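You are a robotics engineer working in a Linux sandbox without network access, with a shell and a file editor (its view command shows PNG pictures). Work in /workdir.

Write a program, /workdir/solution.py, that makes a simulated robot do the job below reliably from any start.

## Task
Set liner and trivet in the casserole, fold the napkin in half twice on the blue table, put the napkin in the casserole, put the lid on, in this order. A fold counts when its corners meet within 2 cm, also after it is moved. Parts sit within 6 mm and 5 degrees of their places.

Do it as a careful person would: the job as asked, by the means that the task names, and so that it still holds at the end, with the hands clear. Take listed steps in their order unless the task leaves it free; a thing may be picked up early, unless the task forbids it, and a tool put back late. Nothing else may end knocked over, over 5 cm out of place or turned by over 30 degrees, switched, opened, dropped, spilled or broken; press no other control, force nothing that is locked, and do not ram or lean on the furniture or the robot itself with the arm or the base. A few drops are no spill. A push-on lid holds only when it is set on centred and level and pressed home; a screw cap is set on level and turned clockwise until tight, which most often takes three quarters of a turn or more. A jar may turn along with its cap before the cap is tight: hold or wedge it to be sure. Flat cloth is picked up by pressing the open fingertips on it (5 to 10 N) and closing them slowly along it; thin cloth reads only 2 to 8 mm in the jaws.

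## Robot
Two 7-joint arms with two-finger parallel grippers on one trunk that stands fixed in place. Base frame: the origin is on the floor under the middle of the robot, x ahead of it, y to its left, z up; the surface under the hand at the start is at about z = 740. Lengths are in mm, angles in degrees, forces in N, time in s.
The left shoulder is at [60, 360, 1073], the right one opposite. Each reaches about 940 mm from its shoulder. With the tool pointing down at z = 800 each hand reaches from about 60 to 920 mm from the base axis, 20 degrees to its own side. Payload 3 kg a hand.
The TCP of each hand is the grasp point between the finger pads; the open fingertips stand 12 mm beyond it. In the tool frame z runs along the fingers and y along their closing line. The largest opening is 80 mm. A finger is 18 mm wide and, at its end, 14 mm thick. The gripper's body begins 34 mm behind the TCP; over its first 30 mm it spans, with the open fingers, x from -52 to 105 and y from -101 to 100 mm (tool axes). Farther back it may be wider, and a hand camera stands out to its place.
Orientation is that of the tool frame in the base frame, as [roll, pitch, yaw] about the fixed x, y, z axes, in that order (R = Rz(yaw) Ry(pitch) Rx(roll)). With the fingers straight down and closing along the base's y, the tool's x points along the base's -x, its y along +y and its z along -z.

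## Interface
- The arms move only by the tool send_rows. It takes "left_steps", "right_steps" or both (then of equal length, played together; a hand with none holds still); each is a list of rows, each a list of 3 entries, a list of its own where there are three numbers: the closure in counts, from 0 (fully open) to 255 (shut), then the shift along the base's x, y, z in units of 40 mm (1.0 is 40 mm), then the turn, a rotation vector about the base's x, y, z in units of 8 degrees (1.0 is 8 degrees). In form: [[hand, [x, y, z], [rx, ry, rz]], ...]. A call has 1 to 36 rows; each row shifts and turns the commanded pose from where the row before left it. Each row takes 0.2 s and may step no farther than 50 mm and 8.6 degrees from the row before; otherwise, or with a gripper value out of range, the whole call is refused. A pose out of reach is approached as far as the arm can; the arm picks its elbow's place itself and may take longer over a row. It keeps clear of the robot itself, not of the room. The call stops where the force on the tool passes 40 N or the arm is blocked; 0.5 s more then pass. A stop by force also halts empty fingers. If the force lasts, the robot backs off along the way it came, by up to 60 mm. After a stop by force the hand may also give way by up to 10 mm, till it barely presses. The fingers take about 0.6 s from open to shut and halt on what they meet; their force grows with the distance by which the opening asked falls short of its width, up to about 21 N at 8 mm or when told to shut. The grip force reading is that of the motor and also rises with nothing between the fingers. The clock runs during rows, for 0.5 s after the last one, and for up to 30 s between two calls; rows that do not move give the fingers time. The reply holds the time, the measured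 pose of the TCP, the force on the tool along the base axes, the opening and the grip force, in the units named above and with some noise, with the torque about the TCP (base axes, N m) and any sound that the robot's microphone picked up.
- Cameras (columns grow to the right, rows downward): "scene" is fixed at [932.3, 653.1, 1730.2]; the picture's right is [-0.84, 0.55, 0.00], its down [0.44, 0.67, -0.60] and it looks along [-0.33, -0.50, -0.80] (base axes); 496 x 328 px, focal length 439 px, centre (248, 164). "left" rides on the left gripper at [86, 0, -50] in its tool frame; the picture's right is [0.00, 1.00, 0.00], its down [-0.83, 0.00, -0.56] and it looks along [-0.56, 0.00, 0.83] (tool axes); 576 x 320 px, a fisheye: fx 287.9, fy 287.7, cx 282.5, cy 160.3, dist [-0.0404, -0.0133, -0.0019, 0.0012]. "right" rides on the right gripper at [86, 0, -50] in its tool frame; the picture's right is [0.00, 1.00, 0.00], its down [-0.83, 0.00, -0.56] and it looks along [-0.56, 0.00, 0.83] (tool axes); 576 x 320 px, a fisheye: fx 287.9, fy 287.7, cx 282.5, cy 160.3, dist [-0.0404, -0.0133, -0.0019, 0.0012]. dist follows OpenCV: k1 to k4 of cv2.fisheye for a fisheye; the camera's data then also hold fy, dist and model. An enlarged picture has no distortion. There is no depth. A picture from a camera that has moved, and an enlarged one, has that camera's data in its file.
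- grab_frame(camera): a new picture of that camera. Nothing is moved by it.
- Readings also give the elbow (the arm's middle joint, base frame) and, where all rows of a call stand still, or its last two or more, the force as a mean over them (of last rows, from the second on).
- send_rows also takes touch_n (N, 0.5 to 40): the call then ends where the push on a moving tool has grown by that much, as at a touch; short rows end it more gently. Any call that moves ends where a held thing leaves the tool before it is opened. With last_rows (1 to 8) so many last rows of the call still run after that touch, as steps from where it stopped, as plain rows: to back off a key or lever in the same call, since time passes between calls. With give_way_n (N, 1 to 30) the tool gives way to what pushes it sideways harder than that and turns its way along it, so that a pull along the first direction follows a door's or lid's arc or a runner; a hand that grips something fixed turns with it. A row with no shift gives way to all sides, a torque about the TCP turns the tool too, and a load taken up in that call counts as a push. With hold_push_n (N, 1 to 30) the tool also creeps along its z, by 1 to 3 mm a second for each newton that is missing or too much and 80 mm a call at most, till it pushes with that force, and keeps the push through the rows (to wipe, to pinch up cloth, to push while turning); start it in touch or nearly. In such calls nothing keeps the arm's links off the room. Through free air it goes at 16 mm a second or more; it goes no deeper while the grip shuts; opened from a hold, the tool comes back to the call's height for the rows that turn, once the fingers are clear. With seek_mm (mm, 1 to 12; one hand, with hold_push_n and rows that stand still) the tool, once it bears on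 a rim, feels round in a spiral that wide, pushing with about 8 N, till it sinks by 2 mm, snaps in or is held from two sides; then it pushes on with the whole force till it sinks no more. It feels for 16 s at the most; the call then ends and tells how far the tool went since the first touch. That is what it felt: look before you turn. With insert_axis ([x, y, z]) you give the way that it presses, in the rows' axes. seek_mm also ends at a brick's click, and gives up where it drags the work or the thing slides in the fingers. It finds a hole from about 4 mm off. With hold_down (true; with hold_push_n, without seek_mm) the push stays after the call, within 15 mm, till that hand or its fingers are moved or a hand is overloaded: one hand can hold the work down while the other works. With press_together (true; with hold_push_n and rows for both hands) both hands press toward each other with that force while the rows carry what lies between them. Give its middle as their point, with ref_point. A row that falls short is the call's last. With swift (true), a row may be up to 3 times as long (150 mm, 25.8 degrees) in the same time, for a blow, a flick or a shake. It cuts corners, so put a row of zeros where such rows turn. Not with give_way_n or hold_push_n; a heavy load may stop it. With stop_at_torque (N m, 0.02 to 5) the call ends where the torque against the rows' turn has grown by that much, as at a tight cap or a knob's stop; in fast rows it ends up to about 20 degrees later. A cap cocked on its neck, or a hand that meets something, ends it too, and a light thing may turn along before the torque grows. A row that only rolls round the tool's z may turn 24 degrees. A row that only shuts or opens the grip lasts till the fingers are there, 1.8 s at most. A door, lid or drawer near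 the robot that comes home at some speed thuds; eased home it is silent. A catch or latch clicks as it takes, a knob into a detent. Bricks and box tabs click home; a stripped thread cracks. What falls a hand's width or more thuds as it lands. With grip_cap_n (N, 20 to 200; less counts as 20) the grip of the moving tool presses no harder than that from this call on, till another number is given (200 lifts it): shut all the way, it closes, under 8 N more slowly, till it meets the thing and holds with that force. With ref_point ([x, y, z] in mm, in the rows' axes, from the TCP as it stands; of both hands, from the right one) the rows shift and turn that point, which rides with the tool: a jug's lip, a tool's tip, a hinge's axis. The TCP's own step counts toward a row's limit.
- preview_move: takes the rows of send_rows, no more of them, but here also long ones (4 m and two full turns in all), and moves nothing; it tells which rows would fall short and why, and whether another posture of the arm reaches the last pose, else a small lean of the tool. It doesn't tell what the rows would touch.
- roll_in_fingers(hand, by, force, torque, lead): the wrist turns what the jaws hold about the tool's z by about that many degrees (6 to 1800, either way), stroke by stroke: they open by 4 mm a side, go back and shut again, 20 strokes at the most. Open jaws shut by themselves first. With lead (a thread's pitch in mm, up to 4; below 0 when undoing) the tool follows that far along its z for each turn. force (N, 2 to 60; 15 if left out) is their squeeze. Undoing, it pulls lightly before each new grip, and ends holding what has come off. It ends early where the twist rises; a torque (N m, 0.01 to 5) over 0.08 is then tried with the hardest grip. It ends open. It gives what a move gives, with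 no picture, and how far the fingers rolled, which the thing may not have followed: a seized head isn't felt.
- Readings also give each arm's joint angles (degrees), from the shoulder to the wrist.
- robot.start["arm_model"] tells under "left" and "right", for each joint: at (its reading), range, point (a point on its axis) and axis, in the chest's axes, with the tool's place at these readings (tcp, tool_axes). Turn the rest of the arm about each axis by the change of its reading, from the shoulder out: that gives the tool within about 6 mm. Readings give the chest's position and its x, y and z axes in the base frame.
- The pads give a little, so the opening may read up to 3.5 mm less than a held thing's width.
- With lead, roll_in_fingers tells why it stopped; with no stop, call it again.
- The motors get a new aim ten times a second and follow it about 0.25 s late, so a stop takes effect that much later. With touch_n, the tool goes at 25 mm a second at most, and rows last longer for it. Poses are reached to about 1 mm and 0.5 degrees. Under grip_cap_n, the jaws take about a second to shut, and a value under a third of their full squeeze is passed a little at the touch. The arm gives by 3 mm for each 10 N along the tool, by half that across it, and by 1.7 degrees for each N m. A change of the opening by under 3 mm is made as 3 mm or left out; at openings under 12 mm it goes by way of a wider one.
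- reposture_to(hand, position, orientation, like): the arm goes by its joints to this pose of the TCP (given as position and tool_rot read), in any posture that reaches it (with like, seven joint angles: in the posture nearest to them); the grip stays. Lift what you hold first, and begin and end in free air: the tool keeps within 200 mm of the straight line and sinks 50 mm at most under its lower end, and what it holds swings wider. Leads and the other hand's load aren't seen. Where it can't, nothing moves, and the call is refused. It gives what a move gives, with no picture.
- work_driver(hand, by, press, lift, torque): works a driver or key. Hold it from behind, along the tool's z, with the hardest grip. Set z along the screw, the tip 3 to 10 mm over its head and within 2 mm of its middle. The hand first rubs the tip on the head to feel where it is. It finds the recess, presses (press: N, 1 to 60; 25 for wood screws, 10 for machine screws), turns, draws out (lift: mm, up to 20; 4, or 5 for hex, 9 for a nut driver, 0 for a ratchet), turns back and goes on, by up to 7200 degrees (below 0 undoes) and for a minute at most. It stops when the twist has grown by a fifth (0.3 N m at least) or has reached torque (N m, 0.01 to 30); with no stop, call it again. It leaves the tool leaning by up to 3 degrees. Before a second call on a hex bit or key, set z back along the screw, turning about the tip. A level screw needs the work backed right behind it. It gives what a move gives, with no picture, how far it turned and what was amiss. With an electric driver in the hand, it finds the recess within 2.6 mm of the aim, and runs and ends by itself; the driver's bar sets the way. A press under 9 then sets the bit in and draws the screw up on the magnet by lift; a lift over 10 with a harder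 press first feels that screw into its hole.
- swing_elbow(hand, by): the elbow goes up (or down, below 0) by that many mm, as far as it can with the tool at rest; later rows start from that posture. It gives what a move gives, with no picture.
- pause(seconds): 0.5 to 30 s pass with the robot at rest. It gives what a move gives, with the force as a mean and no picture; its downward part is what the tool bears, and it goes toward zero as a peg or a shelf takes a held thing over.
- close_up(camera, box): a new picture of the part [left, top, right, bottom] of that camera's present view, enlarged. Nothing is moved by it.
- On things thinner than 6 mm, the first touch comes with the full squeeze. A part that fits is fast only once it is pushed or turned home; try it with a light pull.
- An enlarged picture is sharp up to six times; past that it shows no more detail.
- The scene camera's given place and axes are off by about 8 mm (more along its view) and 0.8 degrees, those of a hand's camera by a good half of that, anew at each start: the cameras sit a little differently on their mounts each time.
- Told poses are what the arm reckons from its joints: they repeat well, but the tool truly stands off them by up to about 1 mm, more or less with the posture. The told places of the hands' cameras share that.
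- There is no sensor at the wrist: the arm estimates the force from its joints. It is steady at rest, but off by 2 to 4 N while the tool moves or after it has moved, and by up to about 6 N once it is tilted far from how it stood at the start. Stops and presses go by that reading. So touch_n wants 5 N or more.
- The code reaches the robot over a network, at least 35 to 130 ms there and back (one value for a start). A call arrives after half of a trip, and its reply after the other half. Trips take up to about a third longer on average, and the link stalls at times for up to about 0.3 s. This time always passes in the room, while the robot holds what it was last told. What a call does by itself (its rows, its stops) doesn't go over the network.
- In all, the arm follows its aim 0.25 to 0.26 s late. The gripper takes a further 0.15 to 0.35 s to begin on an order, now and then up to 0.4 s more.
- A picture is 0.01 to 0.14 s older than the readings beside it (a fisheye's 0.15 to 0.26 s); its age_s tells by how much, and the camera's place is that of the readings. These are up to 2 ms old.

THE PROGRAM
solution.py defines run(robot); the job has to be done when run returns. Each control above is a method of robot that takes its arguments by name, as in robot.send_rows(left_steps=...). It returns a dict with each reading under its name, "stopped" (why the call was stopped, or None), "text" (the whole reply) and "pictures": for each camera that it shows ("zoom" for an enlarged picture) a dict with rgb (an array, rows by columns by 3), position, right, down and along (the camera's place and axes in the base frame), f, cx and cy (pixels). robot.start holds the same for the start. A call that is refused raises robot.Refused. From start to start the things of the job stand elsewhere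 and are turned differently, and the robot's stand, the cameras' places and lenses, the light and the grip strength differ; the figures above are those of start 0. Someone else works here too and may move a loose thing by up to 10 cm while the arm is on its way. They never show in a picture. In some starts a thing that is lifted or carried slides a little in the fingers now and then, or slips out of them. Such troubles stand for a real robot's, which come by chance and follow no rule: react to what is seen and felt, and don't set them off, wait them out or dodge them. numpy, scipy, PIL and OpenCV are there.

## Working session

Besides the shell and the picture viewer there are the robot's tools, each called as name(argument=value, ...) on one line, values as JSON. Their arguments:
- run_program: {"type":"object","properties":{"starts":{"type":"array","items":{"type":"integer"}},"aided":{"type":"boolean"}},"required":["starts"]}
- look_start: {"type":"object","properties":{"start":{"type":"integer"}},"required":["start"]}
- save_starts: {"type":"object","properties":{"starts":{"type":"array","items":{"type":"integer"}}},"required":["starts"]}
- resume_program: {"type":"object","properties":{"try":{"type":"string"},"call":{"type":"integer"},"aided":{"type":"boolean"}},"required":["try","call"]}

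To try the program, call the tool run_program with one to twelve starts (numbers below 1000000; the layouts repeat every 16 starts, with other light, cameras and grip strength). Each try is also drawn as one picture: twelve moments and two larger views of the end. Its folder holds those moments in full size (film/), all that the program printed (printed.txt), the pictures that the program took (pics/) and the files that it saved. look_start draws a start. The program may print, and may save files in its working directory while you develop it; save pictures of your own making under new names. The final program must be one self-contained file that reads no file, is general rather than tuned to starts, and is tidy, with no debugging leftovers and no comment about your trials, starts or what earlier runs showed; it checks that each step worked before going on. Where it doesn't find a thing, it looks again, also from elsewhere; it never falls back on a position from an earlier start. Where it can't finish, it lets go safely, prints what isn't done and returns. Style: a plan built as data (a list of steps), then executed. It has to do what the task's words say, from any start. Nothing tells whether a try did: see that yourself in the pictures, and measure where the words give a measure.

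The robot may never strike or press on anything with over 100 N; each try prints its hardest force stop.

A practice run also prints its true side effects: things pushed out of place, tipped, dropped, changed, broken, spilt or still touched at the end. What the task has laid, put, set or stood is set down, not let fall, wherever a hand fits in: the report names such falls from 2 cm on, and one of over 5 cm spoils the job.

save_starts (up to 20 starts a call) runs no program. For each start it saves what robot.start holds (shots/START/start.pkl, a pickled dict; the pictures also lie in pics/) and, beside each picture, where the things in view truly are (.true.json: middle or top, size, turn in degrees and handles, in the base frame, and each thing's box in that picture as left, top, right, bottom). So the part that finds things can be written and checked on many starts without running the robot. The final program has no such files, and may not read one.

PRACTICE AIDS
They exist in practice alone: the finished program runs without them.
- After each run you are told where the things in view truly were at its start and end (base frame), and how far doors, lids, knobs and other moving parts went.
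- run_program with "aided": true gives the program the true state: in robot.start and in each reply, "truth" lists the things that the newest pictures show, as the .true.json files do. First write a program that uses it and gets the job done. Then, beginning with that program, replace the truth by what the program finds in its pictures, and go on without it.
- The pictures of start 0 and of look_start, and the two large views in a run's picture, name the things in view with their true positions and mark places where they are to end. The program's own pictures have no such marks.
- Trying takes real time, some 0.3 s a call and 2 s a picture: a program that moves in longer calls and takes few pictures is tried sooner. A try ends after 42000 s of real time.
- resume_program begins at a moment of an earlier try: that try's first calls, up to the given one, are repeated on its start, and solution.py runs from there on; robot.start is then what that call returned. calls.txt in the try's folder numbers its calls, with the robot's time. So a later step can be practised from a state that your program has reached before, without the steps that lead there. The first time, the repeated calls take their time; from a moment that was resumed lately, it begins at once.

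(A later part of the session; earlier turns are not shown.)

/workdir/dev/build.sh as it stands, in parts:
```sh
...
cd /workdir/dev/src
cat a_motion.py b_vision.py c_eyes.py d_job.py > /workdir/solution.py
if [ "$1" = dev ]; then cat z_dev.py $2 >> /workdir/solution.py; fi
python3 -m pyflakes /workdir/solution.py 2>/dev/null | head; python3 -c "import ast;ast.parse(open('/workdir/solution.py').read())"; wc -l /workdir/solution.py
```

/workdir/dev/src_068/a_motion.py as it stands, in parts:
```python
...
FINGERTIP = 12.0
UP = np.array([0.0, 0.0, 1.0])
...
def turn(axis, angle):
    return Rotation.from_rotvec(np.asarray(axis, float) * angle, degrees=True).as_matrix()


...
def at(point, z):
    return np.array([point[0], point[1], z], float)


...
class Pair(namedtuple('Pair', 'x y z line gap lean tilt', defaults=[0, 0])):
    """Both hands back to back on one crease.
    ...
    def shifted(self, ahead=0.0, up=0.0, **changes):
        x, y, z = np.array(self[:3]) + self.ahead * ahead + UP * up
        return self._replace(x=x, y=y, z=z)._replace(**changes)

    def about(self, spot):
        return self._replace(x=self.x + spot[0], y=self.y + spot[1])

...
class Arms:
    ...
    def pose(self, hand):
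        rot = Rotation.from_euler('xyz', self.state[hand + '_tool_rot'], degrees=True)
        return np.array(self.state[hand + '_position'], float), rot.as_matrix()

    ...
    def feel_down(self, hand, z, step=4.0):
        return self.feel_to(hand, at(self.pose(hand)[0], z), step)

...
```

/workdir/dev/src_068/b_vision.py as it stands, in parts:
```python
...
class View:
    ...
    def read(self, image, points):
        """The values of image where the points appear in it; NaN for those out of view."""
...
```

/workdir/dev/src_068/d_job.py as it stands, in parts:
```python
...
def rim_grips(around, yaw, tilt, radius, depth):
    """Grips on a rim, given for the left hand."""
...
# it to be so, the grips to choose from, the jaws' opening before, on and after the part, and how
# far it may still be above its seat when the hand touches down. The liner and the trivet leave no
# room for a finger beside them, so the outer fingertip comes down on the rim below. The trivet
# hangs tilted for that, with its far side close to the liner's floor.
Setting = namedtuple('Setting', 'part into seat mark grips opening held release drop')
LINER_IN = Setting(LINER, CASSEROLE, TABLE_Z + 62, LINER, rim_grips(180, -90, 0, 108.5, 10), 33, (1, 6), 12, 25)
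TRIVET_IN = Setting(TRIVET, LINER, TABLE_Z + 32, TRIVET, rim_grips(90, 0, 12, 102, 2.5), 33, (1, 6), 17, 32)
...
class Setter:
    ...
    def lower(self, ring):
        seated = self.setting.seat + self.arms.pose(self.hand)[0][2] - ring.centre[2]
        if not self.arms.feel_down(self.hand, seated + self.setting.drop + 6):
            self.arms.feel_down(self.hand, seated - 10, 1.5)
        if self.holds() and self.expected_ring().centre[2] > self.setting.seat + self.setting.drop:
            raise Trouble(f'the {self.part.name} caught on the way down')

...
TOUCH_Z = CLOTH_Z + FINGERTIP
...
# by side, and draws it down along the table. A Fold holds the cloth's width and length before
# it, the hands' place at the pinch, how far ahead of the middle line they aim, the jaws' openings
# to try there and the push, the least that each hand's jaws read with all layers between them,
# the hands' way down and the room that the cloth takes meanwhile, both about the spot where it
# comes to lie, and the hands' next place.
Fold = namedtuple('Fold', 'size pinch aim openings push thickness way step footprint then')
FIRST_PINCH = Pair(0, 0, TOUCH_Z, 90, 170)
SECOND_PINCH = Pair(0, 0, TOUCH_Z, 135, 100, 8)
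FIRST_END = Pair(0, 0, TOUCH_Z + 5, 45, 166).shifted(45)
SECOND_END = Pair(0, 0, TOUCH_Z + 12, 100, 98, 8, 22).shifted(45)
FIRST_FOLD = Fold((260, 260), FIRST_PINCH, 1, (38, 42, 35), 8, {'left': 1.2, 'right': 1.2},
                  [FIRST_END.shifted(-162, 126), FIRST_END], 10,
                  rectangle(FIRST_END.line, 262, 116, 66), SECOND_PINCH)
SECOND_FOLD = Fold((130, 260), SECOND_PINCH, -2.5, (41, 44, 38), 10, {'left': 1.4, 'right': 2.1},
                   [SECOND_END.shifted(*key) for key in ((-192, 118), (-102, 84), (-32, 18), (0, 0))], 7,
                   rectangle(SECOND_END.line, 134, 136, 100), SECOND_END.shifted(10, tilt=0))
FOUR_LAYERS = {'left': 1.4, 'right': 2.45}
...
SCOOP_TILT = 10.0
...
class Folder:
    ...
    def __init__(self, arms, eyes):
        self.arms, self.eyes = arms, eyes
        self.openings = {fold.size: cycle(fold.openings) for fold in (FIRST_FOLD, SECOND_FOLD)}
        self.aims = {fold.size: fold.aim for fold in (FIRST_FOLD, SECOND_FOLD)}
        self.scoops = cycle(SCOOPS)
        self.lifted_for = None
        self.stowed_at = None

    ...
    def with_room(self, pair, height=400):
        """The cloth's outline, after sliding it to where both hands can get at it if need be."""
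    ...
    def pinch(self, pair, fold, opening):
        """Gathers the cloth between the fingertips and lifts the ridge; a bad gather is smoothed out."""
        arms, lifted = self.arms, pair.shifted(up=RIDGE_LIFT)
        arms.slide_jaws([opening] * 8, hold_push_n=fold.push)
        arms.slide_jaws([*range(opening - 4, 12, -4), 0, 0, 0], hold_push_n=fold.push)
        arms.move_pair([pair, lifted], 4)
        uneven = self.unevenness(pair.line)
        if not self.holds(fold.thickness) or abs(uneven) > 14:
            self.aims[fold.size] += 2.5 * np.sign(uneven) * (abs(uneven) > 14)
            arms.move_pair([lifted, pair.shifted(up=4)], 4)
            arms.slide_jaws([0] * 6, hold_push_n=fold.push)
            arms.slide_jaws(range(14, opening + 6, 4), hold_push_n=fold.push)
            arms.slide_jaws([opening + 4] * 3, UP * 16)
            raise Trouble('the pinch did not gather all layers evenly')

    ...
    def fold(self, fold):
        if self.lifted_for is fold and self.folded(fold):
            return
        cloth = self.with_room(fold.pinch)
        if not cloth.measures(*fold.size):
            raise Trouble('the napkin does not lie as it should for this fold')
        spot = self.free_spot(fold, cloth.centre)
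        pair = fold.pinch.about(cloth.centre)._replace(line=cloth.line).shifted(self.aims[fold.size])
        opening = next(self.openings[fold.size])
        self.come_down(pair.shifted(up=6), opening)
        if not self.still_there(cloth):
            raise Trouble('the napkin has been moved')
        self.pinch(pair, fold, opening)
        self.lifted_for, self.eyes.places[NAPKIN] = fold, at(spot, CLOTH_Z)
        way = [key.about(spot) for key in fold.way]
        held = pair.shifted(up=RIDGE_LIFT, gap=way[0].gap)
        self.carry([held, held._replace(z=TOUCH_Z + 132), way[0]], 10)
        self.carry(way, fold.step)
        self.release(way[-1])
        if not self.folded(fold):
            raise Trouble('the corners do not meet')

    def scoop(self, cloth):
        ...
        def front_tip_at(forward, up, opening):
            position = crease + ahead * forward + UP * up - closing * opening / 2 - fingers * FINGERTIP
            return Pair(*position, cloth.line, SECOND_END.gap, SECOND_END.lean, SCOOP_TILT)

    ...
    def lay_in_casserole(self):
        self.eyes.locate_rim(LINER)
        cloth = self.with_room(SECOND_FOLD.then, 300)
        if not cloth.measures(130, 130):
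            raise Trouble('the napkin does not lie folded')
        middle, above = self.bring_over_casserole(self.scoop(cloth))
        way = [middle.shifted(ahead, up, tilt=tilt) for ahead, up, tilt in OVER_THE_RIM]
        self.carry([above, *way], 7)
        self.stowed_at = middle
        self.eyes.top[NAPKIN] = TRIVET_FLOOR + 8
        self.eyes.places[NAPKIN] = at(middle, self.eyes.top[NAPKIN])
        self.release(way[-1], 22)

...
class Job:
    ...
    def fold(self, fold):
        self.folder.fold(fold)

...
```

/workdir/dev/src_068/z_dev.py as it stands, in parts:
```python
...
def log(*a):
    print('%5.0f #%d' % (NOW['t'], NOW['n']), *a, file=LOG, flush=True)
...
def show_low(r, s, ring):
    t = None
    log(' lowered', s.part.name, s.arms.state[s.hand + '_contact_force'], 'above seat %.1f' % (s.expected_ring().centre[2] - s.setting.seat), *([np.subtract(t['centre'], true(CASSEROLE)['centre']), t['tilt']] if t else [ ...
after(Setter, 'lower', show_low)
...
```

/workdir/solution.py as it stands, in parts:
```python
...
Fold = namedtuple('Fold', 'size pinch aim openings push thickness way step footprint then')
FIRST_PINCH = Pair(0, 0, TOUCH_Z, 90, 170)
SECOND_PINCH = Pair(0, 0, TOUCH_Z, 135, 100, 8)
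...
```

run_program(starts=[156,157,158,159,160,161,162,163,164,165,166,167], aided=true)

```text
start 156: the program ran to its end; ended at 428 s after 219 calls; force stops 0; side effects: none; picture: runs/079_start156/film.png
truly, at the start (base frame, mm): casserole middle [582.0, -53.0, 768.0], turned -93.0 degrees; steel liner middle [595.0, -346.0, 767.0], turned -103.0 degrees; steel trivet middle [665.0, 528.0, 750.0], turned 135.0 degrees; napkin middle [494.0, 243.0, 741.0], its own corners [[365.0, 370.0, 741.0], [371.0, 111.0, 742.0], [623.0, 115.0, 743.0], [623.0, 373.0, 742.0]], 100% lying open; blue table top [700.0, 100.0, 740.0], turned -90.0 degrees; casserole top [582.0, -53.0, 756.0], turned -93.0 degrees; casserole lid middle [894.0, 166.0, 763.0], turned 124.0 degrees
truly, at the end (base frame, mm): casserole middle [582.0, -53.0, 768.0], turned -93.0 degrees; steel liner middle [595.0, -346.0, 767.0], turned -103.0 degrees; steel trivet middle [665.0, 528.0, 750.0], turned 135.0 degrees; napkin middle [509.0, 258.0, 744.0], its own corners [[582.0, 207.0, 743.0], [578.0, 211.0, 742.0], [570.0, 199.0, 741.0], [580.0, 202.0, 744.0]], 26% lying open; blue table top [700.0, 100.0, 740.0], turned -90.0 degrees; casserole top [582.0, -53.0, 756.0], turned -93.0 degrees; casserole lid middle [894.0, 166.0, 763.0], turned 124.0 degrees

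start 157: the program ran to its end; ended at 716 s after 347 calls; force stops 0; side effects: none; picture: runs/079_start157/film.png
truly, at the start (base frame, mm): casserole middle [542.0, -111.0, 768.0], turned -93.0 degrees; steel liner middle [550.0, -446.0, 767.0], turned -87.0 degrees; steel trivet middle [540.0, 488.0, 750.0], turned -117.0 degrees; napkin middle [483.0, 177.0, 741.0], its own corners [[342.0, 292.0, 741.0], [372.0, 35.0, 741.0], [622.0, 61.0, 743.0], [599.0, 318.0, 742.0]], 100% lying open; blue table top [700.0, 50.0, 740.0], turned -90.0 degrees; casserole top [542.0, -111.0, 756.0], turned -93.0 degrees; casserole lid middle [855.0, 178.0, 763.0], turned 23.0 degrees
truly, at the end (base frame, mm): casserole middle [542.0, -111.0, 768.0], turned -93.0 degrees; steel liner middle [550.0, -446.0, 767.0], turned -87.0 degrees; steel trivet middle [540.0, 488.0, 750.0], turned -117.0 degrees; napkin middle [479.0, 192.0, 742.0], its own corners [[603.0, 209.0, 741.0], [404.0, 74.0, 741.0], [456.0, 57.0, 743.0], [620.0, 237.0, 741.0]], 54% lying open; blue table top [700.0, 50.0, 740.0], turned -90.0 degrees; casserole top [542.0, -111.0, 756.0], turned -93.0 degrees; casserole lid middle [855.0, 178.0, 763.0], turned 23.0 degrees

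start 158: the program ran to its end; ended at 367 s after 186 calls; force stops 0; side effects: none; picture: runs/079_start158/film.png
truly, at the start (base frame, mm): casserole middle [563.0, -42.0, 768.0], turned -86.0 degrees; steel liner middle [593.0, -367.0, 767.0], turned 60.0 degrees; steel trivet middle [511.0, 587.0, 750.0], turned 79.0 degrees; napkin middle [545.0, 233.0, 741.0], its own corners [[408.0, 352.0, 741.0], [431.0, 94.0, 742.0], [682.0, 113.0, 743.0], [666.0, 371.0, 742.0]], 100% lying open; blue table top [750.0, 100.0, 740.0], turned -90.0 degrees; casserole top [563.0, -42.0, 756.0], turned -86.0 degrees; casserole lid middle [882.0, 107.0, 763.0], turned -92.0 degrees
truly, at the end (base frame, mm): casserole middle [563.0, -42.0, 768.0], turned -86.0 degrees; steel liner middle [593.0, -367.0, 767.0], turned 60.0 degrees; steel trivet middle [511.0, 587.0, 750.0], turned 79.0 degrees; napkin middle [525.0, 265.0, 743.0], its own corners [[599.0, 214.0, 743.0], [595.0, 221.0, 742.0], [591.0, 214.0, 741.0], [597.0, 210.0, 743.0]], 27% lying open; blue table top [750.0, 100.0, 740.0], turned -90.0 degrees; casserole top [563.0, -42.0, 756.0], turned -86.0 degrees; casserole lid middle [882.0, 107.0, 763.0], turned -92.0 degrees

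start 159: the program ran to its end; ended at 416 s after 215 calls; force stops 0; side effects: none; picture: runs/079_start159/film.png
truly, at the start (base frame, mm): casserole middle [499.0, -134.0, 768.0], turned 11.0 degrees; steel liner middle [487.0, -423.0, 767.0], turned 179.0 degrees; steel trivet middle [630.0, 499.0, 750.0], turned 116.0 degrees; napkin middle [520.0, 188.0, 741.0], its own corners [[384.0, 308.0, 741.0], [405.0, 50.0, 743.0], [656.0, 67.0, 743.0], [642.0, 325.0, 742.0]], 100% lying open; blue table top [700.0, 50.0, 740.0], turned -90.0 degrees; casserole top [499.0, -134.0, 756.0], turned 11.0 degrees; casserole lid middle [850.0, 70.0, 763.0], turned 177.0 degrees
truly, at the end (base frame, mm): casserole middle [499.0, -134.0, 768.0], turned 11.0 degrees; steel liner middle [487.0, -423.0, 767.0], turned 179.0 degrees; steel trivet middle [630.0, 499.0, 750.0], turned 116.0 degrees; napkin middle [526.0, 205.0, 743.0], its own corners [[601.0, 154.0, 743.0], [595.0, 161.0, 742.0], [592.0, 153.0, 741.0], [600.0, 151.0, 745.0]], 27% lying open; blue table top [700.0, 50.0, 740.0], turned -90.0 degrees; casserole top [499.0, -134.0, 756.0], turned 11.0 degrees; casserole lid middle [850.0, 70.0, 763.0], turned 177.0 degrees

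start 160: the program ran to its end; ended at 401 s after 200 calls; force stops 0; side effects: none; picture: runs/079_start160/film.png
truly, at the start (base frame, mm): casserole middle [498.0, -149.0, 768.0], turned -96.0 degrees; steel liner middle [669.0, -461.0, 767.0], turned -122.0 degrees; steel trivet middle [554.0, 423.0, 750.0], turned 29.0 degrees; napkin middle [500.0, 133.0, 741.0], its own corners [[367.0, 257.0, 741.0], [380.0, -2.0, 742.0], [632.0, 8.0, 743.0], [626.0, 267.0, 742.0]], 100% lying open; blue table top [700.0, 0.0, 740.0], turned -90.0 degrees; casserole top [498.0, -149.0, 756.0], turned -96.0 degrees; casserole lid middle [856.0, 51.0, 763.0], turned -134.0 degrees
truly, at the end (base frame, mm): casserole middle [498.0, -149.0, 768.0], turned -96.0 degrees; steel liner middle [669.0, -461.0, 767.0], turned -122.0 degrees; steel trivet middle [554.0, 423.0, 750.0], turned 29.0 degrees; napkin middle [515.0, 184.0, 743.0], its own corners [[589.0, 135.0, 744.0], [586.0, 137.0, 742.0], [581.0, 132.0, 741.0], [589.0, 133.0, 746.0]], 26% lying open; blue table top [700.0, 0.0, 740.0], turned -90.0 degrees; casserole top [498.0, -149.0, 756.0], turned -96.0 degrees; casserole lid middle [856.0, 51.0, 763.0], turned -134.0 degrees

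start 161: the program ran to its end; ended at 377 s after 193 calls; force stops 0; side effects: none; picture: runs/079_start161/film.png
truly, at the start (base frame, mm): casserole middle [540.0, -216.0, 768.0], turned -106.0 degrees; steel liner middle [477.0, -517.0, 767.0], turned -87.0 degrees; steel trivet middle [647.0, 396.0, 750.0], turned 77.0 degrees; napkin middle [520.0, 88.0, 741.0], its own corners [[384.0, 208.0, 741.0], [405.0, -50.0, 743.0], [656.0, -33.0, 743.0], [642.0, 225.0, 742.0]], 100% lying open; blue table top [700.0, -50.0, 740.0], turned -90.0 degrees; casserole top [540.0, -216.0, 756.0], turned -106.0 degrees; casserole lid middle [857.0, 0.0, 763.0], turned 103.0 degrees
truly, at the end (base frame, mm): casserole middle [540.0, -216.0, 768.0], turned -106.0 degrees; steel liner middle [477.0, -517.0, 767.0], turned -87.0 degrees; steel trivet middle [647.0, 396.0, 750.0], turned 77.0 degrees; napkin middle [540.0, 118.0, 743.0], its own corners [[614.0, 68.0, 744.0], [612.0, 75.0, 741.0], [601.0, 62.0, 741.0], [611.0, 65.0, 745.0]], 27% lying open; blue table top [700.0, -50.0, 740.0], turned -90.0 degrees; casserole top [540.0, -216.0, 756.0], turned -106.0 degrees; casserole lid middle [857.0, 0.0, 763.0], turned 103.0 degrees

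start 162: the program ran to its end; ended at 403 s after 199 calls; force stops 0; side effects: none; picture: runs/079_start162/film.png
truly, at the start (base frame, mm): casserole middle [496.0, -159.0, 768.0], turned -91.0 degrees; steel liner middle [523.0, -466.0, 767.0], turned -34.0 degrees; steel trivet middle [578.0, 430.0, 750.0], turned -170.0 degrees; napkin middle [520.0, 138.0, 741.0], its own corners [[384.0, 258.0, 741.0], [405.0, 0.0, 743.0], [656.0, 17.0, 743.0], [642.0, 275.0, 742.0]], 100% lying open; blue table top [700.0, 0.0, 740.0], turned -90.0 degrees; casserole top [496.0, -159.0, 756.0], turned -91.0 degrees; casserole lid middle [844.0, 65.0, 763.0], turned 87.0 degrees
truly, at the end (base frame, mm): casserole middle [496.0, -159.0, 768.0], turned -91.0 degrees; steel liner middle [523.0, -466.0, 767.0], turned -34.0 degrees; steel trivet middle [578.0, 430.0, 750.0], turned -170.0 degrees; napkin middle [533.0, 183.0, 743.0], its own corners [[608.0, 133.0, 743.0], [605.0, 141.0, 741.0], [591.0, 127.0, 741.0], [605.0, 128.0, 745.0]], 27% lying open; blue table top [700.0, 0.0, 740.0], turned -90.0 degrees; casserole top [496.0, -159.0, 756.0], turned -91.0 degrees; casserole lid middle [844.0, 65.0, 763.0], turned 87.0 degrees

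start 163: the program ran to its end; ended at 394 s after 197 calls; force stops 0; side effects: none; picture: runs/079_start163/film.png
truly, at the start (base frame, mm): casserole middle [482.0, -195.0, 768.0], turned -89.0 degrees; steel liner middle [469.0, -516.0, 767.0], turned 132.0 degrees; steel trivet middle [603.0, 375.0, 750.0], turned 15.0 degrees; napkin middle [520.0, 88.0, 741.0], its own corners [[384.0, 208.0, 741.0], [405.0, -50.0, 743.0], [656.0, -33.0, 743.0], [642.0, 225.0, 742.0]], 100% lying open; blue table top [700.0, -50.0, 740.0], turned -90.0 degrees; casserole top [482.0, -195.0, 756.0], turned -89.0 degrees; casserole lid middle [850.0, -39.0, 763.0], turned 21.0 degrees
truly, at the end (base frame, mm): casserole middle [482.0, -195.0, 768.0], turned -89.0 degrees; steel liner middle [469.0, -516.0, 767.0], turned 132.0 degrees; steel trivet middle [603.0, 375.0, 750.0], turned 15.0 degrees; napkin middle [543.0, 147.0, 743.0], its own corners [[617.0, 95.0, 744.0], [608.0, 99.0, 742.0], [605.0, 92.0, 741.0], [615.0, 94.0, 745.0]], 27% lying open; blue table top [700.0, -50.0, 740.0], turned -90.0 degrees; casserole top [482.0, -195.0, 756.0], turned -89.0 degrees; casserole lid middle [850.0, -39.0, 763.0], turned 21.0 degrees

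start 164: the program ran to its end; ended at 408 s after 199 calls; force stops 0; side effects: none; picture: runs/079_start164/film.png
truly, at the start (base frame, mm): casserole middle [492.0, -195.0, 768.0], turned -94.0 degrees; steel liner middle [550.0, -504.0, 767.0], turned 64.0 degrees; steel trivet middle [501.0, 405.0, 750.0], turned -61.0 degrees; napkin middle [520.0, 88.0, 741.0], its own corners [[384.0, 208.0, 741.0], [405.0, -50.0, 743.0], [656.0, -33.0, 743.0], [642.0, 225.0, 742.0]], 100% lying open; blue table top [700.0, -50.0, 740.0], turned -90.0 degrees; casserole top [492.0, -195.0, 756.0], turned -94.0 degrees; casserole lid middle [867.0, 42.0, 763.0], turned 65.0 degrees
truly, at the end (base frame, mm): casserole middle [492.0, -195.0, 768.0], turned -94.0 degrees; steel liner middle [550.0, -504.0, 767.0], turned 64.0 degrees; steel trivet middle [501.0, 405.0, 750.0], turned -61.0 degrees; napkin middle [534.0, 145.0, 743.0], its own corners [[609.0, 95.0, 743.0], [605.0, 101.0, 742.0], [597.0, 92.0, 741.0], [607.0, 93.0, 744.0]], 26% lying open; blue table top [700.0, -50.0, 740.0], turned -90.0 degrees; casserole top [492.0, -195.0, 756.0], turned -94.0 degrees; casserole lid middle [867.0, 42.0, 763.0], turned 65.0 degrees

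start 165: the program ran to its end; ended at 669 s after 362 calls; force stops 0; side effects: none; picture: runs/079_start165/film.png
truly, at the start (base frame, mm): casserole middle [504.0, -244.0, 768.0], turned 90.0 degrees; steel liner middle [544.0, -521.0, 767.0], turned -10.0 degrees; steel trivet middle [439.0, 422.0, 750.0], turned -20.0 degrees; napkin middle [520.0, 88.0, 741.0], its own corners [[384.0, 208.0, 741.0], [405.0, -50.0, 743.0], [656.0, -33.0, 743.0], [642.0, 225.0, 742.0]], 100% lying open; blue table top [700.0, -50.0, 740.0], turned -90.0 degrees; casserole top [504.0, -244.0, 756.0], turned 90.0 degrees; casserole lid middle [821.0, 22.0, 763.0], turned -107.0 degrees
truly, at the end (base frame, mm): casserole middle [504.0, -244.0, 768.0], turned 90.0 degrees; steel liner middle [544.0, -521.0, 767.0], turned -10.0 degrees; steel trivet middle [439.0, 422.0, 750.0], turned -20.0 degrees; napkin middle [511.0, 96.0, 742.0], its own corners [[639.0, 151.0, 741.0], [464.0, -32.0, 741.0], [484.0, -45.0, 742.0], [642.0, 156.0, 743.0]], 52% lying open; blue table top [700.0, -50.0, 740.0], turned -90.0 degrees; casserole top [504.0, -244.0, 756.0], turned 90.0 degrees; casserole lid middle [821.0, 22.0, 763.0], turned -107.0 degrees

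start 166: the program ran to its end; ended at 424 s after 217 calls; force stops 0; side effects: none; picture: runs/079_start166/film.png
truly, at the start (base frame, mm): casserole middle [582.0, -172.0, 768.0], turned -90.0 degrees; steel liner middle [608.0, -474.0, 767.0], turned -161.0 degrees; steel trivet middle [627.0, 426.0, 750.0], turned 124.0 degrees; napkin middle [520.0, 138.0, 741.0], its own corners [[384.0, 258.0, 741.0], [405.0, 0.0, 743.0], [656.0, 17.0, 743.0], [642.0, 275.0, 742.0]], 100% lying open; blue table top [700.0, 0.0, 740.0], turned -90.0 degrees; casserole top [582.0, -172.0, 756.0], turned -90.0 degrees; casserole lid middle [879.0, 20.0, 763.0], turned -102.0 degrees
truly, at the end (base frame, mm): casserole middle [582.0, -172.0, 768.0], turned -90.0 degrees; steel liner middle [608.0, -474.0, 767.0], turned -161.0 degrees; steel trivet middle [627.0, 426.0, 750.0], turned 124.0 degrees; napkin middle [531.0, 154.0, 743.0], its own corners [[603.0, 104.0, 744.0], [601.0, 109.0, 742.0], [595.0, 100.0, 741.0], [595.0, 96.0, 746.0]], 27% lying open; blue table top [700.0, 0.0, 740.0], turned -90.0 degrees; casserole top [582.0, -172.0, 756.0], turned -90.0 degrees; casserole lid middle [879.0, 20.0, 763.0], turned -102.0 degrees

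start 167: the program ran to its end; ended at 763 s after 371 calls; force stops 0; side effects: none; picture: runs/079_start167/film.png
truly, at the start (base frame, mm): casserole middle [624.0, -67.0, 768.0], turned -89.0 degrees; steel liner middle [652.0, -337.0, 767.0], turned -5.0 degrees; steel trivet middle [688.0, 542.0, 750.0], turned 50.0 degrees; napkin middle [620.0, 238.0, 741.0], its own corners [[484.0, 358.0, 741.0], [505.0, 100.0, 743.0], [756.0, 117.0, 743.0], [742.0, 375.0, 742.0]], 100% lying open; blue table top [800.0, 100.0, 740.0], turned -90.0 degrees; casserole top [624.0, -67.0, 756.0], turned -89.0 degrees; casserole lid middle [902.0, 143.0, 763.0], turned 88.0 degrees
truly, at the end (base frame, mm): casserole middle [624.0, -67.0, 768.0], turned -89.0 degrees; steel liner middle [652.0, -337.0, 767.0], turned -5.0 degrees; steel trivet middle [688.0, 542.0, 750.0], turned 50.0 degrees; napkin middle [563.0, 243.0, 742.0], its own corners [[691.0, 282.0, 741.0], [528.0, 111.0, 741.0], [526.0, 107.0, 743.0], [694.0, 293.0, 744.0]], 51% lying open; blue table top [800.0, 100.0, 740.0], turned -90.0 degrees; casserole top [624.0, -67.0, 756.0], turned -89.0 degrees; casserole lid middle [902.0, 143.0, 763.0], turned 88.0 degrees
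```

```bash
cd /workdir/dev; python3 fs.py 079 | sed 's/ \[[0-9,]*\] w/ w/; s/V38\/-1\///; s/ !! //' | tr -d '\n' | sed 's/\(1[0-9][0-9]:\)/\n\1/g; s/  */ /g'
```

```text
156: -4 e-60,-58 l1,0 w[1.8,2.4] d[23,19,22,19] -6 e-63,-59 l-2,2 w[3.6,2.4] d[20,18,21,20] -8 e-64,-60 l-1,1 w[2,2.2] d[22,18,21,19] -2 e-64,-63 l-1,6 w[2.2,2] d[21,16,21,15] -4 e-65,-62 l-3,5 w[4.1,3.1] d[20,15,22,19] r[4.1,2.2] 125x127 S15[[4,4],[-7,13],[-5,3]]
157: -6 e-62,-56 l-1,-1 w[1.7,1.9] d[17,14,21,20] -8 e-66,-56 l-3,-3 w[1.7,1.9] d[8,9,21,20] -2 e-64,-54 l0,-2 w[1.7,1.9] d[14,13,17,19] -4 e-68,-53 l-9,-7 w[1.9,1.9] d[27,5,36,18] -6 e-68,-38 l-8,-22 w[1.7,8.8] d[16,13,11,21] -8 e-69,-32 l-16,-22 w[1.9,8.2] d[21,10,17,22] -2 e-69,-28 l-20,-25 w[2.1,8] d[18,14,17,20] -4 e-70,-25 l-24,-26 w[2.1,8.2] d[18,16,17,20] -6 e-71,-25 l-28,-23 w[2.1,8.4] d[20,16,18,21] -8 e-72,-24 l-30,-23 w[2.1,8.2] d[19,16,18,23] !!
158: -8 e-61,-59 l0,0 w[2.2,2.9] d[19,23,20,23] -2 e-62,-59 l-1,15 -4 e-61,-59 l-1,15 w[2.6,4.2] d[16,11,17,21] -6 e-64,-59 l1,3 w[4.8,4.5] d[19,17,18,20] r[2.6,4.5] 127x128 S11[[8,3],[2,8],[-3,3]]
159: -4 e-58,-56 l0,-2 w[1.8,2.3] d[21,20,21,20] -6 e-63,-57 l-3,-2 w[1.9,2.4] d[20,18,22,18] -8 e-63,-58 l-3,-1 w[1.8,2.2] d[22,18,23,20] -2 e-64,-57 l-2,-1 w[2.3,2.6] d[19,17,20,18] r[2.4,2.5] 127x127 S12[[8,5],[1,9],[-3,1]]
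160: -6 e-57,-59 l1,1 w[1.7,2.9] d[19,18,21,21] -8 e-61,-61 l-1,0 w[1.7,4.3] d[18,19,19,21] -2 e-62,-62 l-2,2 w[2.3,3.2] d[17,19,18,21] -4 e-62,-62 l0,0 w[4.3,4.9] d[18,20,18,20] r[4.3,4.9] 127x128 S9[[3,3],[-2,8],[-2,0]]
161: -2 e-59,-56 l1,-1 w[4,2.2] d[19,21,19,21] -4 e-62,-59 l0,0 w[2.4,2.4] d[19,19,19,19] -6 e-64,-59 l-1,-1 w[4.2,3.2] d[19,19,20,20] -8 e-63,-58 l-1,-2 w[4.6,2.2] d[18,19,20,18] r[4.6,2.2] 126x130 S17[[7,1],[-4,14],[-3,4]]
162: -2 e-62,-58 l-1,-1 w[4.2,2.4] d[21,18,23,18] -4 e-63,-59 l0,0 w[4.5,2.4] d[20,18,21,19] -6 e-63,-60 l0,-1 w[4.5,3.1] d[20,18,20,18] -8 e-64,-60 l0,-2 w[2.4,2.4] d[22,18,23,18] r[2.4,2.4] 126x127 S20[[8,2],[-4,18],[-4,4]]
163: -2 e-60,-58 l0,0 w[3.8,2.3] d[21,19,21,19] -4 e-62,-59 l0,-1 w[2.5,3.2] d[18,18,18,18] -6 e-63,-59 l0,-1 w[2.5,2.3] d[18,17,18,17] -8 e-63,-59 l-1,1 w[2.5,2.3] d[20,18,20,20] r[2.5,2.3] 128x128 S13[[5,8],[-1,12],[-1,2]]
164: -2 e-60,-58 l-1,0 w[2.7,2.7] d[19,21,20,22] -4 e-64,-60 l-1,-1 w[4.2,2.4] d[18,20,20,21] -6 e-64,-60 l1,-2 w[4.5,2.4] d[20,18,20,19] -8 e-65,-60 l0,-2 w[2.4,2.4] d[18,20,18,21] r[2.4,2.4] 127x127 S13[[6,3],[-2,13],[-2,3]]
165: -6 e-60,-54 l-1,-2 w[1.8,1.8] d[13,9,20,20] -8 e-63,-55 l-3,-4 w[1.8,1.8] d[8,5,21,19] -2 e-64,-48 l-2,-8 w[1.8,1.8] d[18,19,21,20] -4 e-62,-53 l-2,4 w[2,2] d[18,17,19,21] -6 e-63,-54 l0,1 w[2,1.8] d[22,18,21,21] -8 e-64,-53 l-2,0 w[2,1.5] d[16,17,18,19] -2 e-65,-52 l-8,2 w[2,1.8] d[18,10,18,16] -4 e-66,-47 l-8,-3 w[2,1.8] d[19,14,20,18] -6 e-66,-45 l-7,-5 w[2,1.8] d[19,15,20,20] -8 e-66,-45 l-7,-2 w[2,1.8] d[19,14,21,20] !!
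166: -2 e-59,-56 l0,-1 w[2.6,2.4] d[21,20,21,19] -4 e-63,-59 l-2,-2 w[4,2.4] d[20,20,23,20] -6 e-64,-60 l0,-1 w[4.6,2.6] d[29,21,29,19] -8 e-64,-62 l-3,3 w[2.4,1.9] d[12,13,24,16] -2 e-62,-60 l5,0 w[4.5,2.6] d[22,18,30,17] r[4.5,2.6] 123x127 S15[[6,2],[-3,9],[-7,9]]
167: -2 e-59,-56 l1,0 e-59,-58 l1,1 w[2.6,2.4] d[20,19,21,21] -4 e-62,-59 l0,-1 w[5.1,2] d[25,19,31,20] -6 e-65,-59 l-1,-3 w[2.5,1.9] d[16,14,16,15] -8 e-65,-59 l0,-3 e-64,-58 l-1,-4 w[2.5,1.8] d[18,18,20,18] -2 e-65,-59 l-2,-3 w[2.6,1.9] d[14,13,18,17] -4 e-63,-62 l4,3 w[2.8,1.9] d[18,8,18,18] -6 e-64,-62 l4,3 w[2.6,1.9] d[16,8,16,20] -8 e-63,-62 l3,5 e-64,-62 l3,4 w[4.5,1.9] d[19,6,21,16] -2 e-66,-63 l0,6 w[2.8,1.9] d[13,7,18,16] -4 e-66,-65 l-8,9 w[2.6,1.6] d[10,12,17,16] !!
```

```bash
cd /workdir/runs; for r in 016 018 021 022 023 024 025 026 027 028 029 030 031 032 033 034 035 037 039 040 041; do f=$(ls ${r}_*/solution.py | head -1); echo "$r $(grep -h -E '^(SECOND_PINCH|FIRST_END) =' $f | tr '\n' ' ' | sed 's/Pair(0, 0, //g')"; done | cut -c1-160; f=$(ls 030_*/solution.py | head -1); grep -n -B22 "TRIAL" $f | cut -c1-170 | head -40; cd ../dev; python3 fs.py 040 | cut -c1-100 | grep -E "^[0-9]" | head -12
```

```text
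016 
018 
021 
022 
023 
024 
025 
026 
027 SECOND_PINCH = TOUCH_Z, 135, 100, 8) FIRST_END = TOUCH_Z + 5, 45, 166).shifted(45) 
028 SECOND_PINCH = TOUCH_Z, 135, 100, 8) FIRST_END = TOUCH_Z + 5, 45, 166).shifted(45) 
029 SECOND_PINCH = TOUCH_Z, 135, 100, 8) FIRST_END = TOUCH_Z + 5, 45, 166).shifted(45) 
030 SECOND_PINCH = TOUCH_Z, 135, 100, 8) FIRST_END = TOUCH_Z + 5, 45, 166).shifted(45) 
031 SECOND_PINCH = TOUCH_Z, 135, 100, 8) FIRST_END = TOUCH_Z + 5, 45, 166).shifted(45) 
032 SECOND_PINCH = TOUCH_Z, 135, 100, 8) FIRST_END = TOUCH_Z + 5, 45, 166).shifted(45) 
033 SECOND_PINCH = TOUCH_Z, 135, 100, 8) FIRST_END = TOUCH_Z + 5, 45, 166).shifted(45) 
034 SECOND_PINCH = TOUCH_Z, 135, 100, 8) FIRST_END = TOUCH_Z + 5, 45, 166).shifted(45) 
035 SECOND_PINCH = TOUCH_Z, 135, 100, 8) FIRST_END = TOUCH_Z + 5, 45, 166).shifted(45) 
037 SECOND_PINCH = TOUCH_Z, 135, 100, 8) FIRST_END = TOUCH_Z + 5, 45, 166).shifted(45) 
039 SECOND_PINCH = TOUCH_Z, 135, 100, 8) FIRST_END = TOUCH_Z + 5, 45, 166).shifted(45) 
040 SECOND_PINCH = TOUCH_Z, 135, 100, 8) FIRST_END = TOUCH_Z + 5, 45, 166).shifted(45) 
041 SECOND_PINCH = TOUCH_Z, 135, 100, 8) FIRST_END = TOUCH_Z + 5, 45, 166).shifted(45) 
1187-def trial(job, n):
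1188-    f, arms, eyes = job.folder, job.arms, job.eyes
1189-    if not hasattr(job, 'rng'): job.rng = np.random.default_rng(int(abs(arms.robot.start['left_position'][0] * 1000 + arms.robot.start['right_position'][1] * 10)) + 
1190-    rng = job.rng
1191-    mode, w, push, g = rng.choice(['direct', 'unload']), rng.choice([38, 43, 48]), rng.choice([7, 11]), rng.integers(5)
1192-    gap, lean, off = GEO[g]
1193-    cloth = f.with_room(SECOND_PINCH)
1194-    pair = Pair(*(cloth.centre + heading(cloth.line) * off)[:2], TOUCH_Z, cloth.line, gap, lean)
1195-    f.come_down(pair.shifted(up=6), w)
1196-    b = f.ends(pair.line); C0 = own(); e = heading(pair.line + 90)
1197-    def drawn():
1198-        d = ((C0 - own()) @ e * np.sign((C0 - cloth.centre) @ e)).round().astype(int); return d[[0, 1, 3, 2]].tolist()
1199-    arms.slide_jaws([w] * 8, hold_push_n=push)
1200-    if mode == 'direct':
1201-        arms.slide_jaws([*np.arange(w - 4, 12, -4), 0, 0, 0], hold_push_n=push)
1202-    else:
1203-        arms.slide_jaws([*np.linspace(w, 13, (w - 13) // 4 + 1)[1:], 13, 13], hold_push_n=push)
1204-        arms.slide_jaws([13] * 2, UP * (2 + 0.3 * push)); arms.slide_jaws([0] * 4)
1205-    v = (b - f.ends(pair.line)).ravel().round().astype(int).tolist(); d1, w1 = drawn(), f.widths().tolist()
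1206-    up = 18 - (4 if mode == 'unload' else 0)
1207-    arms.slide_jaws([0] * 4, UP * up)
1208-    v2 = (b - f.ends(pair.line)).ravel().round().astype(int).tolist(); d2, w2 = drawn(), f.widths().tolist()
1209:    log('TRIAL', repr(dict(n=n, mode=str(mode), w=int(w), push=int(push), g=int(g), v=v, d1=d1, w1=w1, v2=v2, d2=d2, w2=w2, own=((C0 - cloth.centre) @ np.array([head
0:
1:
2:
3:
4:
6:
7:
9:
10:
11:
13:
15:
```

```bash
cd /workdir/runs; grep -h "^GEO" 030_*/solution.py | head -1; f=$(ls 032_*/solution.py | head -1); grep -n -E "base|^FIRST_FOLD|^SECOND_FOLD" -A1 $f | cut -c1-190 | tail -12; grep -h TRIAL 032*/log.txt | grep -E "'n': 0" | sed "s/.*'V': //; s/'d1'.*'d2'/d/" | tr -d " '" | cut -c1-100; grep -h -A1 "^FIRST_FOLD" 033_start0/solution.py 039_*/solution.py | sort | uniq | cut -c1-150
```

```text
GEO = [(100, 8, 0), (100, 8, 3), (110, 0, 0), (110, 0, 5), (90, 14, 2)]
3:Lengths are in mm and angles in degrees, in the robot's base frame.
4-"""
--
840:FIRST_FOLD = Fold((260, 260), FIRST_PINCH, [(38, 8), (36, 10)], (1.2, 1.2),
841-                  [FIRST_END.shifted(-155, 120), FIRST_END], 10,
--
843:SECOND_FOLD = Fold((130, 260), SECOND_PINCH, [(42, 10), (45, 11), (38, 13), (44, 11)], (1.5, 2.55),
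844-                   [SECOND_END.shifted(-170, 116), SECOND_END.shifted(-50, 18), SECOND_END], 7,
--
1261:VARS = dict(base={}, p14=dict(push=14), p18=dict(push=18), off6=dict(off=6), lean14=dict(lean=14, gap=90), seq=dict(seq=6))
                  [FIRST_END.shifted(-155, 120), FIRST_END], 10,
                  [FIRST_END.shifted(-162, 126), FIRST_END], 10,
--
FIRST_FOLD = Fold((260, 260), FIRST_PINCH, (38, 42, 35), 8, {'left': 1.2, 'right': 1.2},
FIRST_FOLD = Fold((260, 260), FIRST_PINCH, 38, 8, {'left': 1.2, 'right': 1.2},
```

```bash
cd /workdir/dev/src; python3 - <<'E'
s=open('d_job.py').read()
def rep(a,b):
    global s
    assert s.count(a)==1,(a,s.count(a))
    s=s.replace(a,b)
rep("""# it, the hands' place at the pinch, how far ahead of the middle line they aim, the jaws' openings
# to try there and the push, the least that each hand's jaws read with all layers between them,
# the hands' way down and the room that the cloth takes meanwhile, both about the spot where it
# comes to lie, and the hands' next place.""","""# it, the hands' place at the pinch, where they aim from the cloth's middle (along the line and
# ahead), the jaws' openings to try there and the push, the least that each hand's jaws read with
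# all layers between them, the hands' way down and the room that the cloth takes meanwhile, both
# about the spot where it comes to lie, and the hands' next place. In the second fold the right
# fingertips press on the very edge of the lower layer, which draws it along with the upper one.""")
rep("SECOND_PINCH = Pair(0, 0, TOUCH_Z, 135, 100, 8)","SECOND_PINCH = Pair(0, 0, TOUCH_Z, 135, 102, 8)")
rep("SECOND_END = Pair(0, 0, TOUCH_Z + 12, 100, 98, 8, 22).shifted(45)","SECOND_END = Pair(0, 0, TOUCH_Z + 12, 100, 100, 8, 22).shifted(45)\nAT_THE_CREASE = SECOND_END.shifted(10, gap=98, tilt=0)")
rep("FIRST_PINCH, 1, (38","FIRST_PINCH, (0, 1), (38")
rep("SECOND_PINCH, -2.5, (41, 44, 38)","SECOND_PINCH, (-1.7, -1.5), (40, 42, 38)")
rep("136, 100), SECOND_END.shifted(10, tilt=0))","136, 100), AT_THE_CREASE)")
rep("self.aims = {fold.size: fold.aim for fold in (FIRST_FOLD, SECOND_FOLD)}","self.aims = {fold.size: at(fold.aim, 0) for fold in (FIRST_FOLD, SECOND_FOLD)}")
rep("self.aims[fold.size] += 2.5","self.aims[fold.size][1] += 2.5")
rep("fold.pinch.about(cloth.centre)._replace(line=cloth.line).shifted(self.aims[fold.size])","fold.pinch.about(cloth.centre + turn(UP, cloth.line) @ self.aims[fold.size])._replace(line=cloth.line)")
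rep("SECOND_END.gap, SECOND_END.lean, SCOOP_TILT","AT_THE_CREASE.gap, AT_THE_CREASE.lean, SCOOP_TILT")
rep("self.with_room(SECOND_FOLD.then, 300)","self.with_room(AT_THE_CREASE, 300)")
# fingertips stop short of the rim
rep("""        seated = self.setting.seat + self.arms.pose(self.hand)[0][2] - ring.centre[2]
        if not self.arms.feel_down(self.hand, seated + self.setting.drop + 6):
            self.arms.feel_down(self.hand, seated - 10, 1.5)
""","""        \"\"\"Lowers the part till it touches down or a fingertip is just above the rim below.\"\"\"
        seated = self.setting.seat + self.arms.pose(self.hand)[0][2] - ring.centre[2]
        if not self.arms.feel_down(self.hand, seated + self.setting.drop + 6):
            self.arms.feel_down(self.hand, max(seated - 10, self.place[2] + FINGERTIP + 2), 1.5)
""")
rep("rim_grips(180, -90, 0, 108.5, 10)","rim_grips(180, -90, 0, 108.5, 8.5)")
rep("""# far it may still be above its seat when the hand touches down. The liner and the trivet leave no
# room for a finger beside them, so the outer fingertip comes down on the rim below. The trivet""","""# far it may still be above its seat when the hand lets go. The liner and the trivet leave no
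# room for a finger beside them, so the outer fingertip stops over the rim below. The trivet""")
open('d_job.py','w').write(s)
s=open('z_dev.py').read()
rep("log(' lowered', s.part.name, s.arms.state[s.hand + '_contact_force'],","log(' lowered', s.part.name, s.arms.state[s.hand + '_contact_force'], 'z', s.arms.pose(s.hand)[0][2], bool(s.arms.state['stopped']),")
open('z_dev.py','w').write(s)
E
cd ..; ./build.sh dev
```

```text
1370 /workdir/solution.py
```

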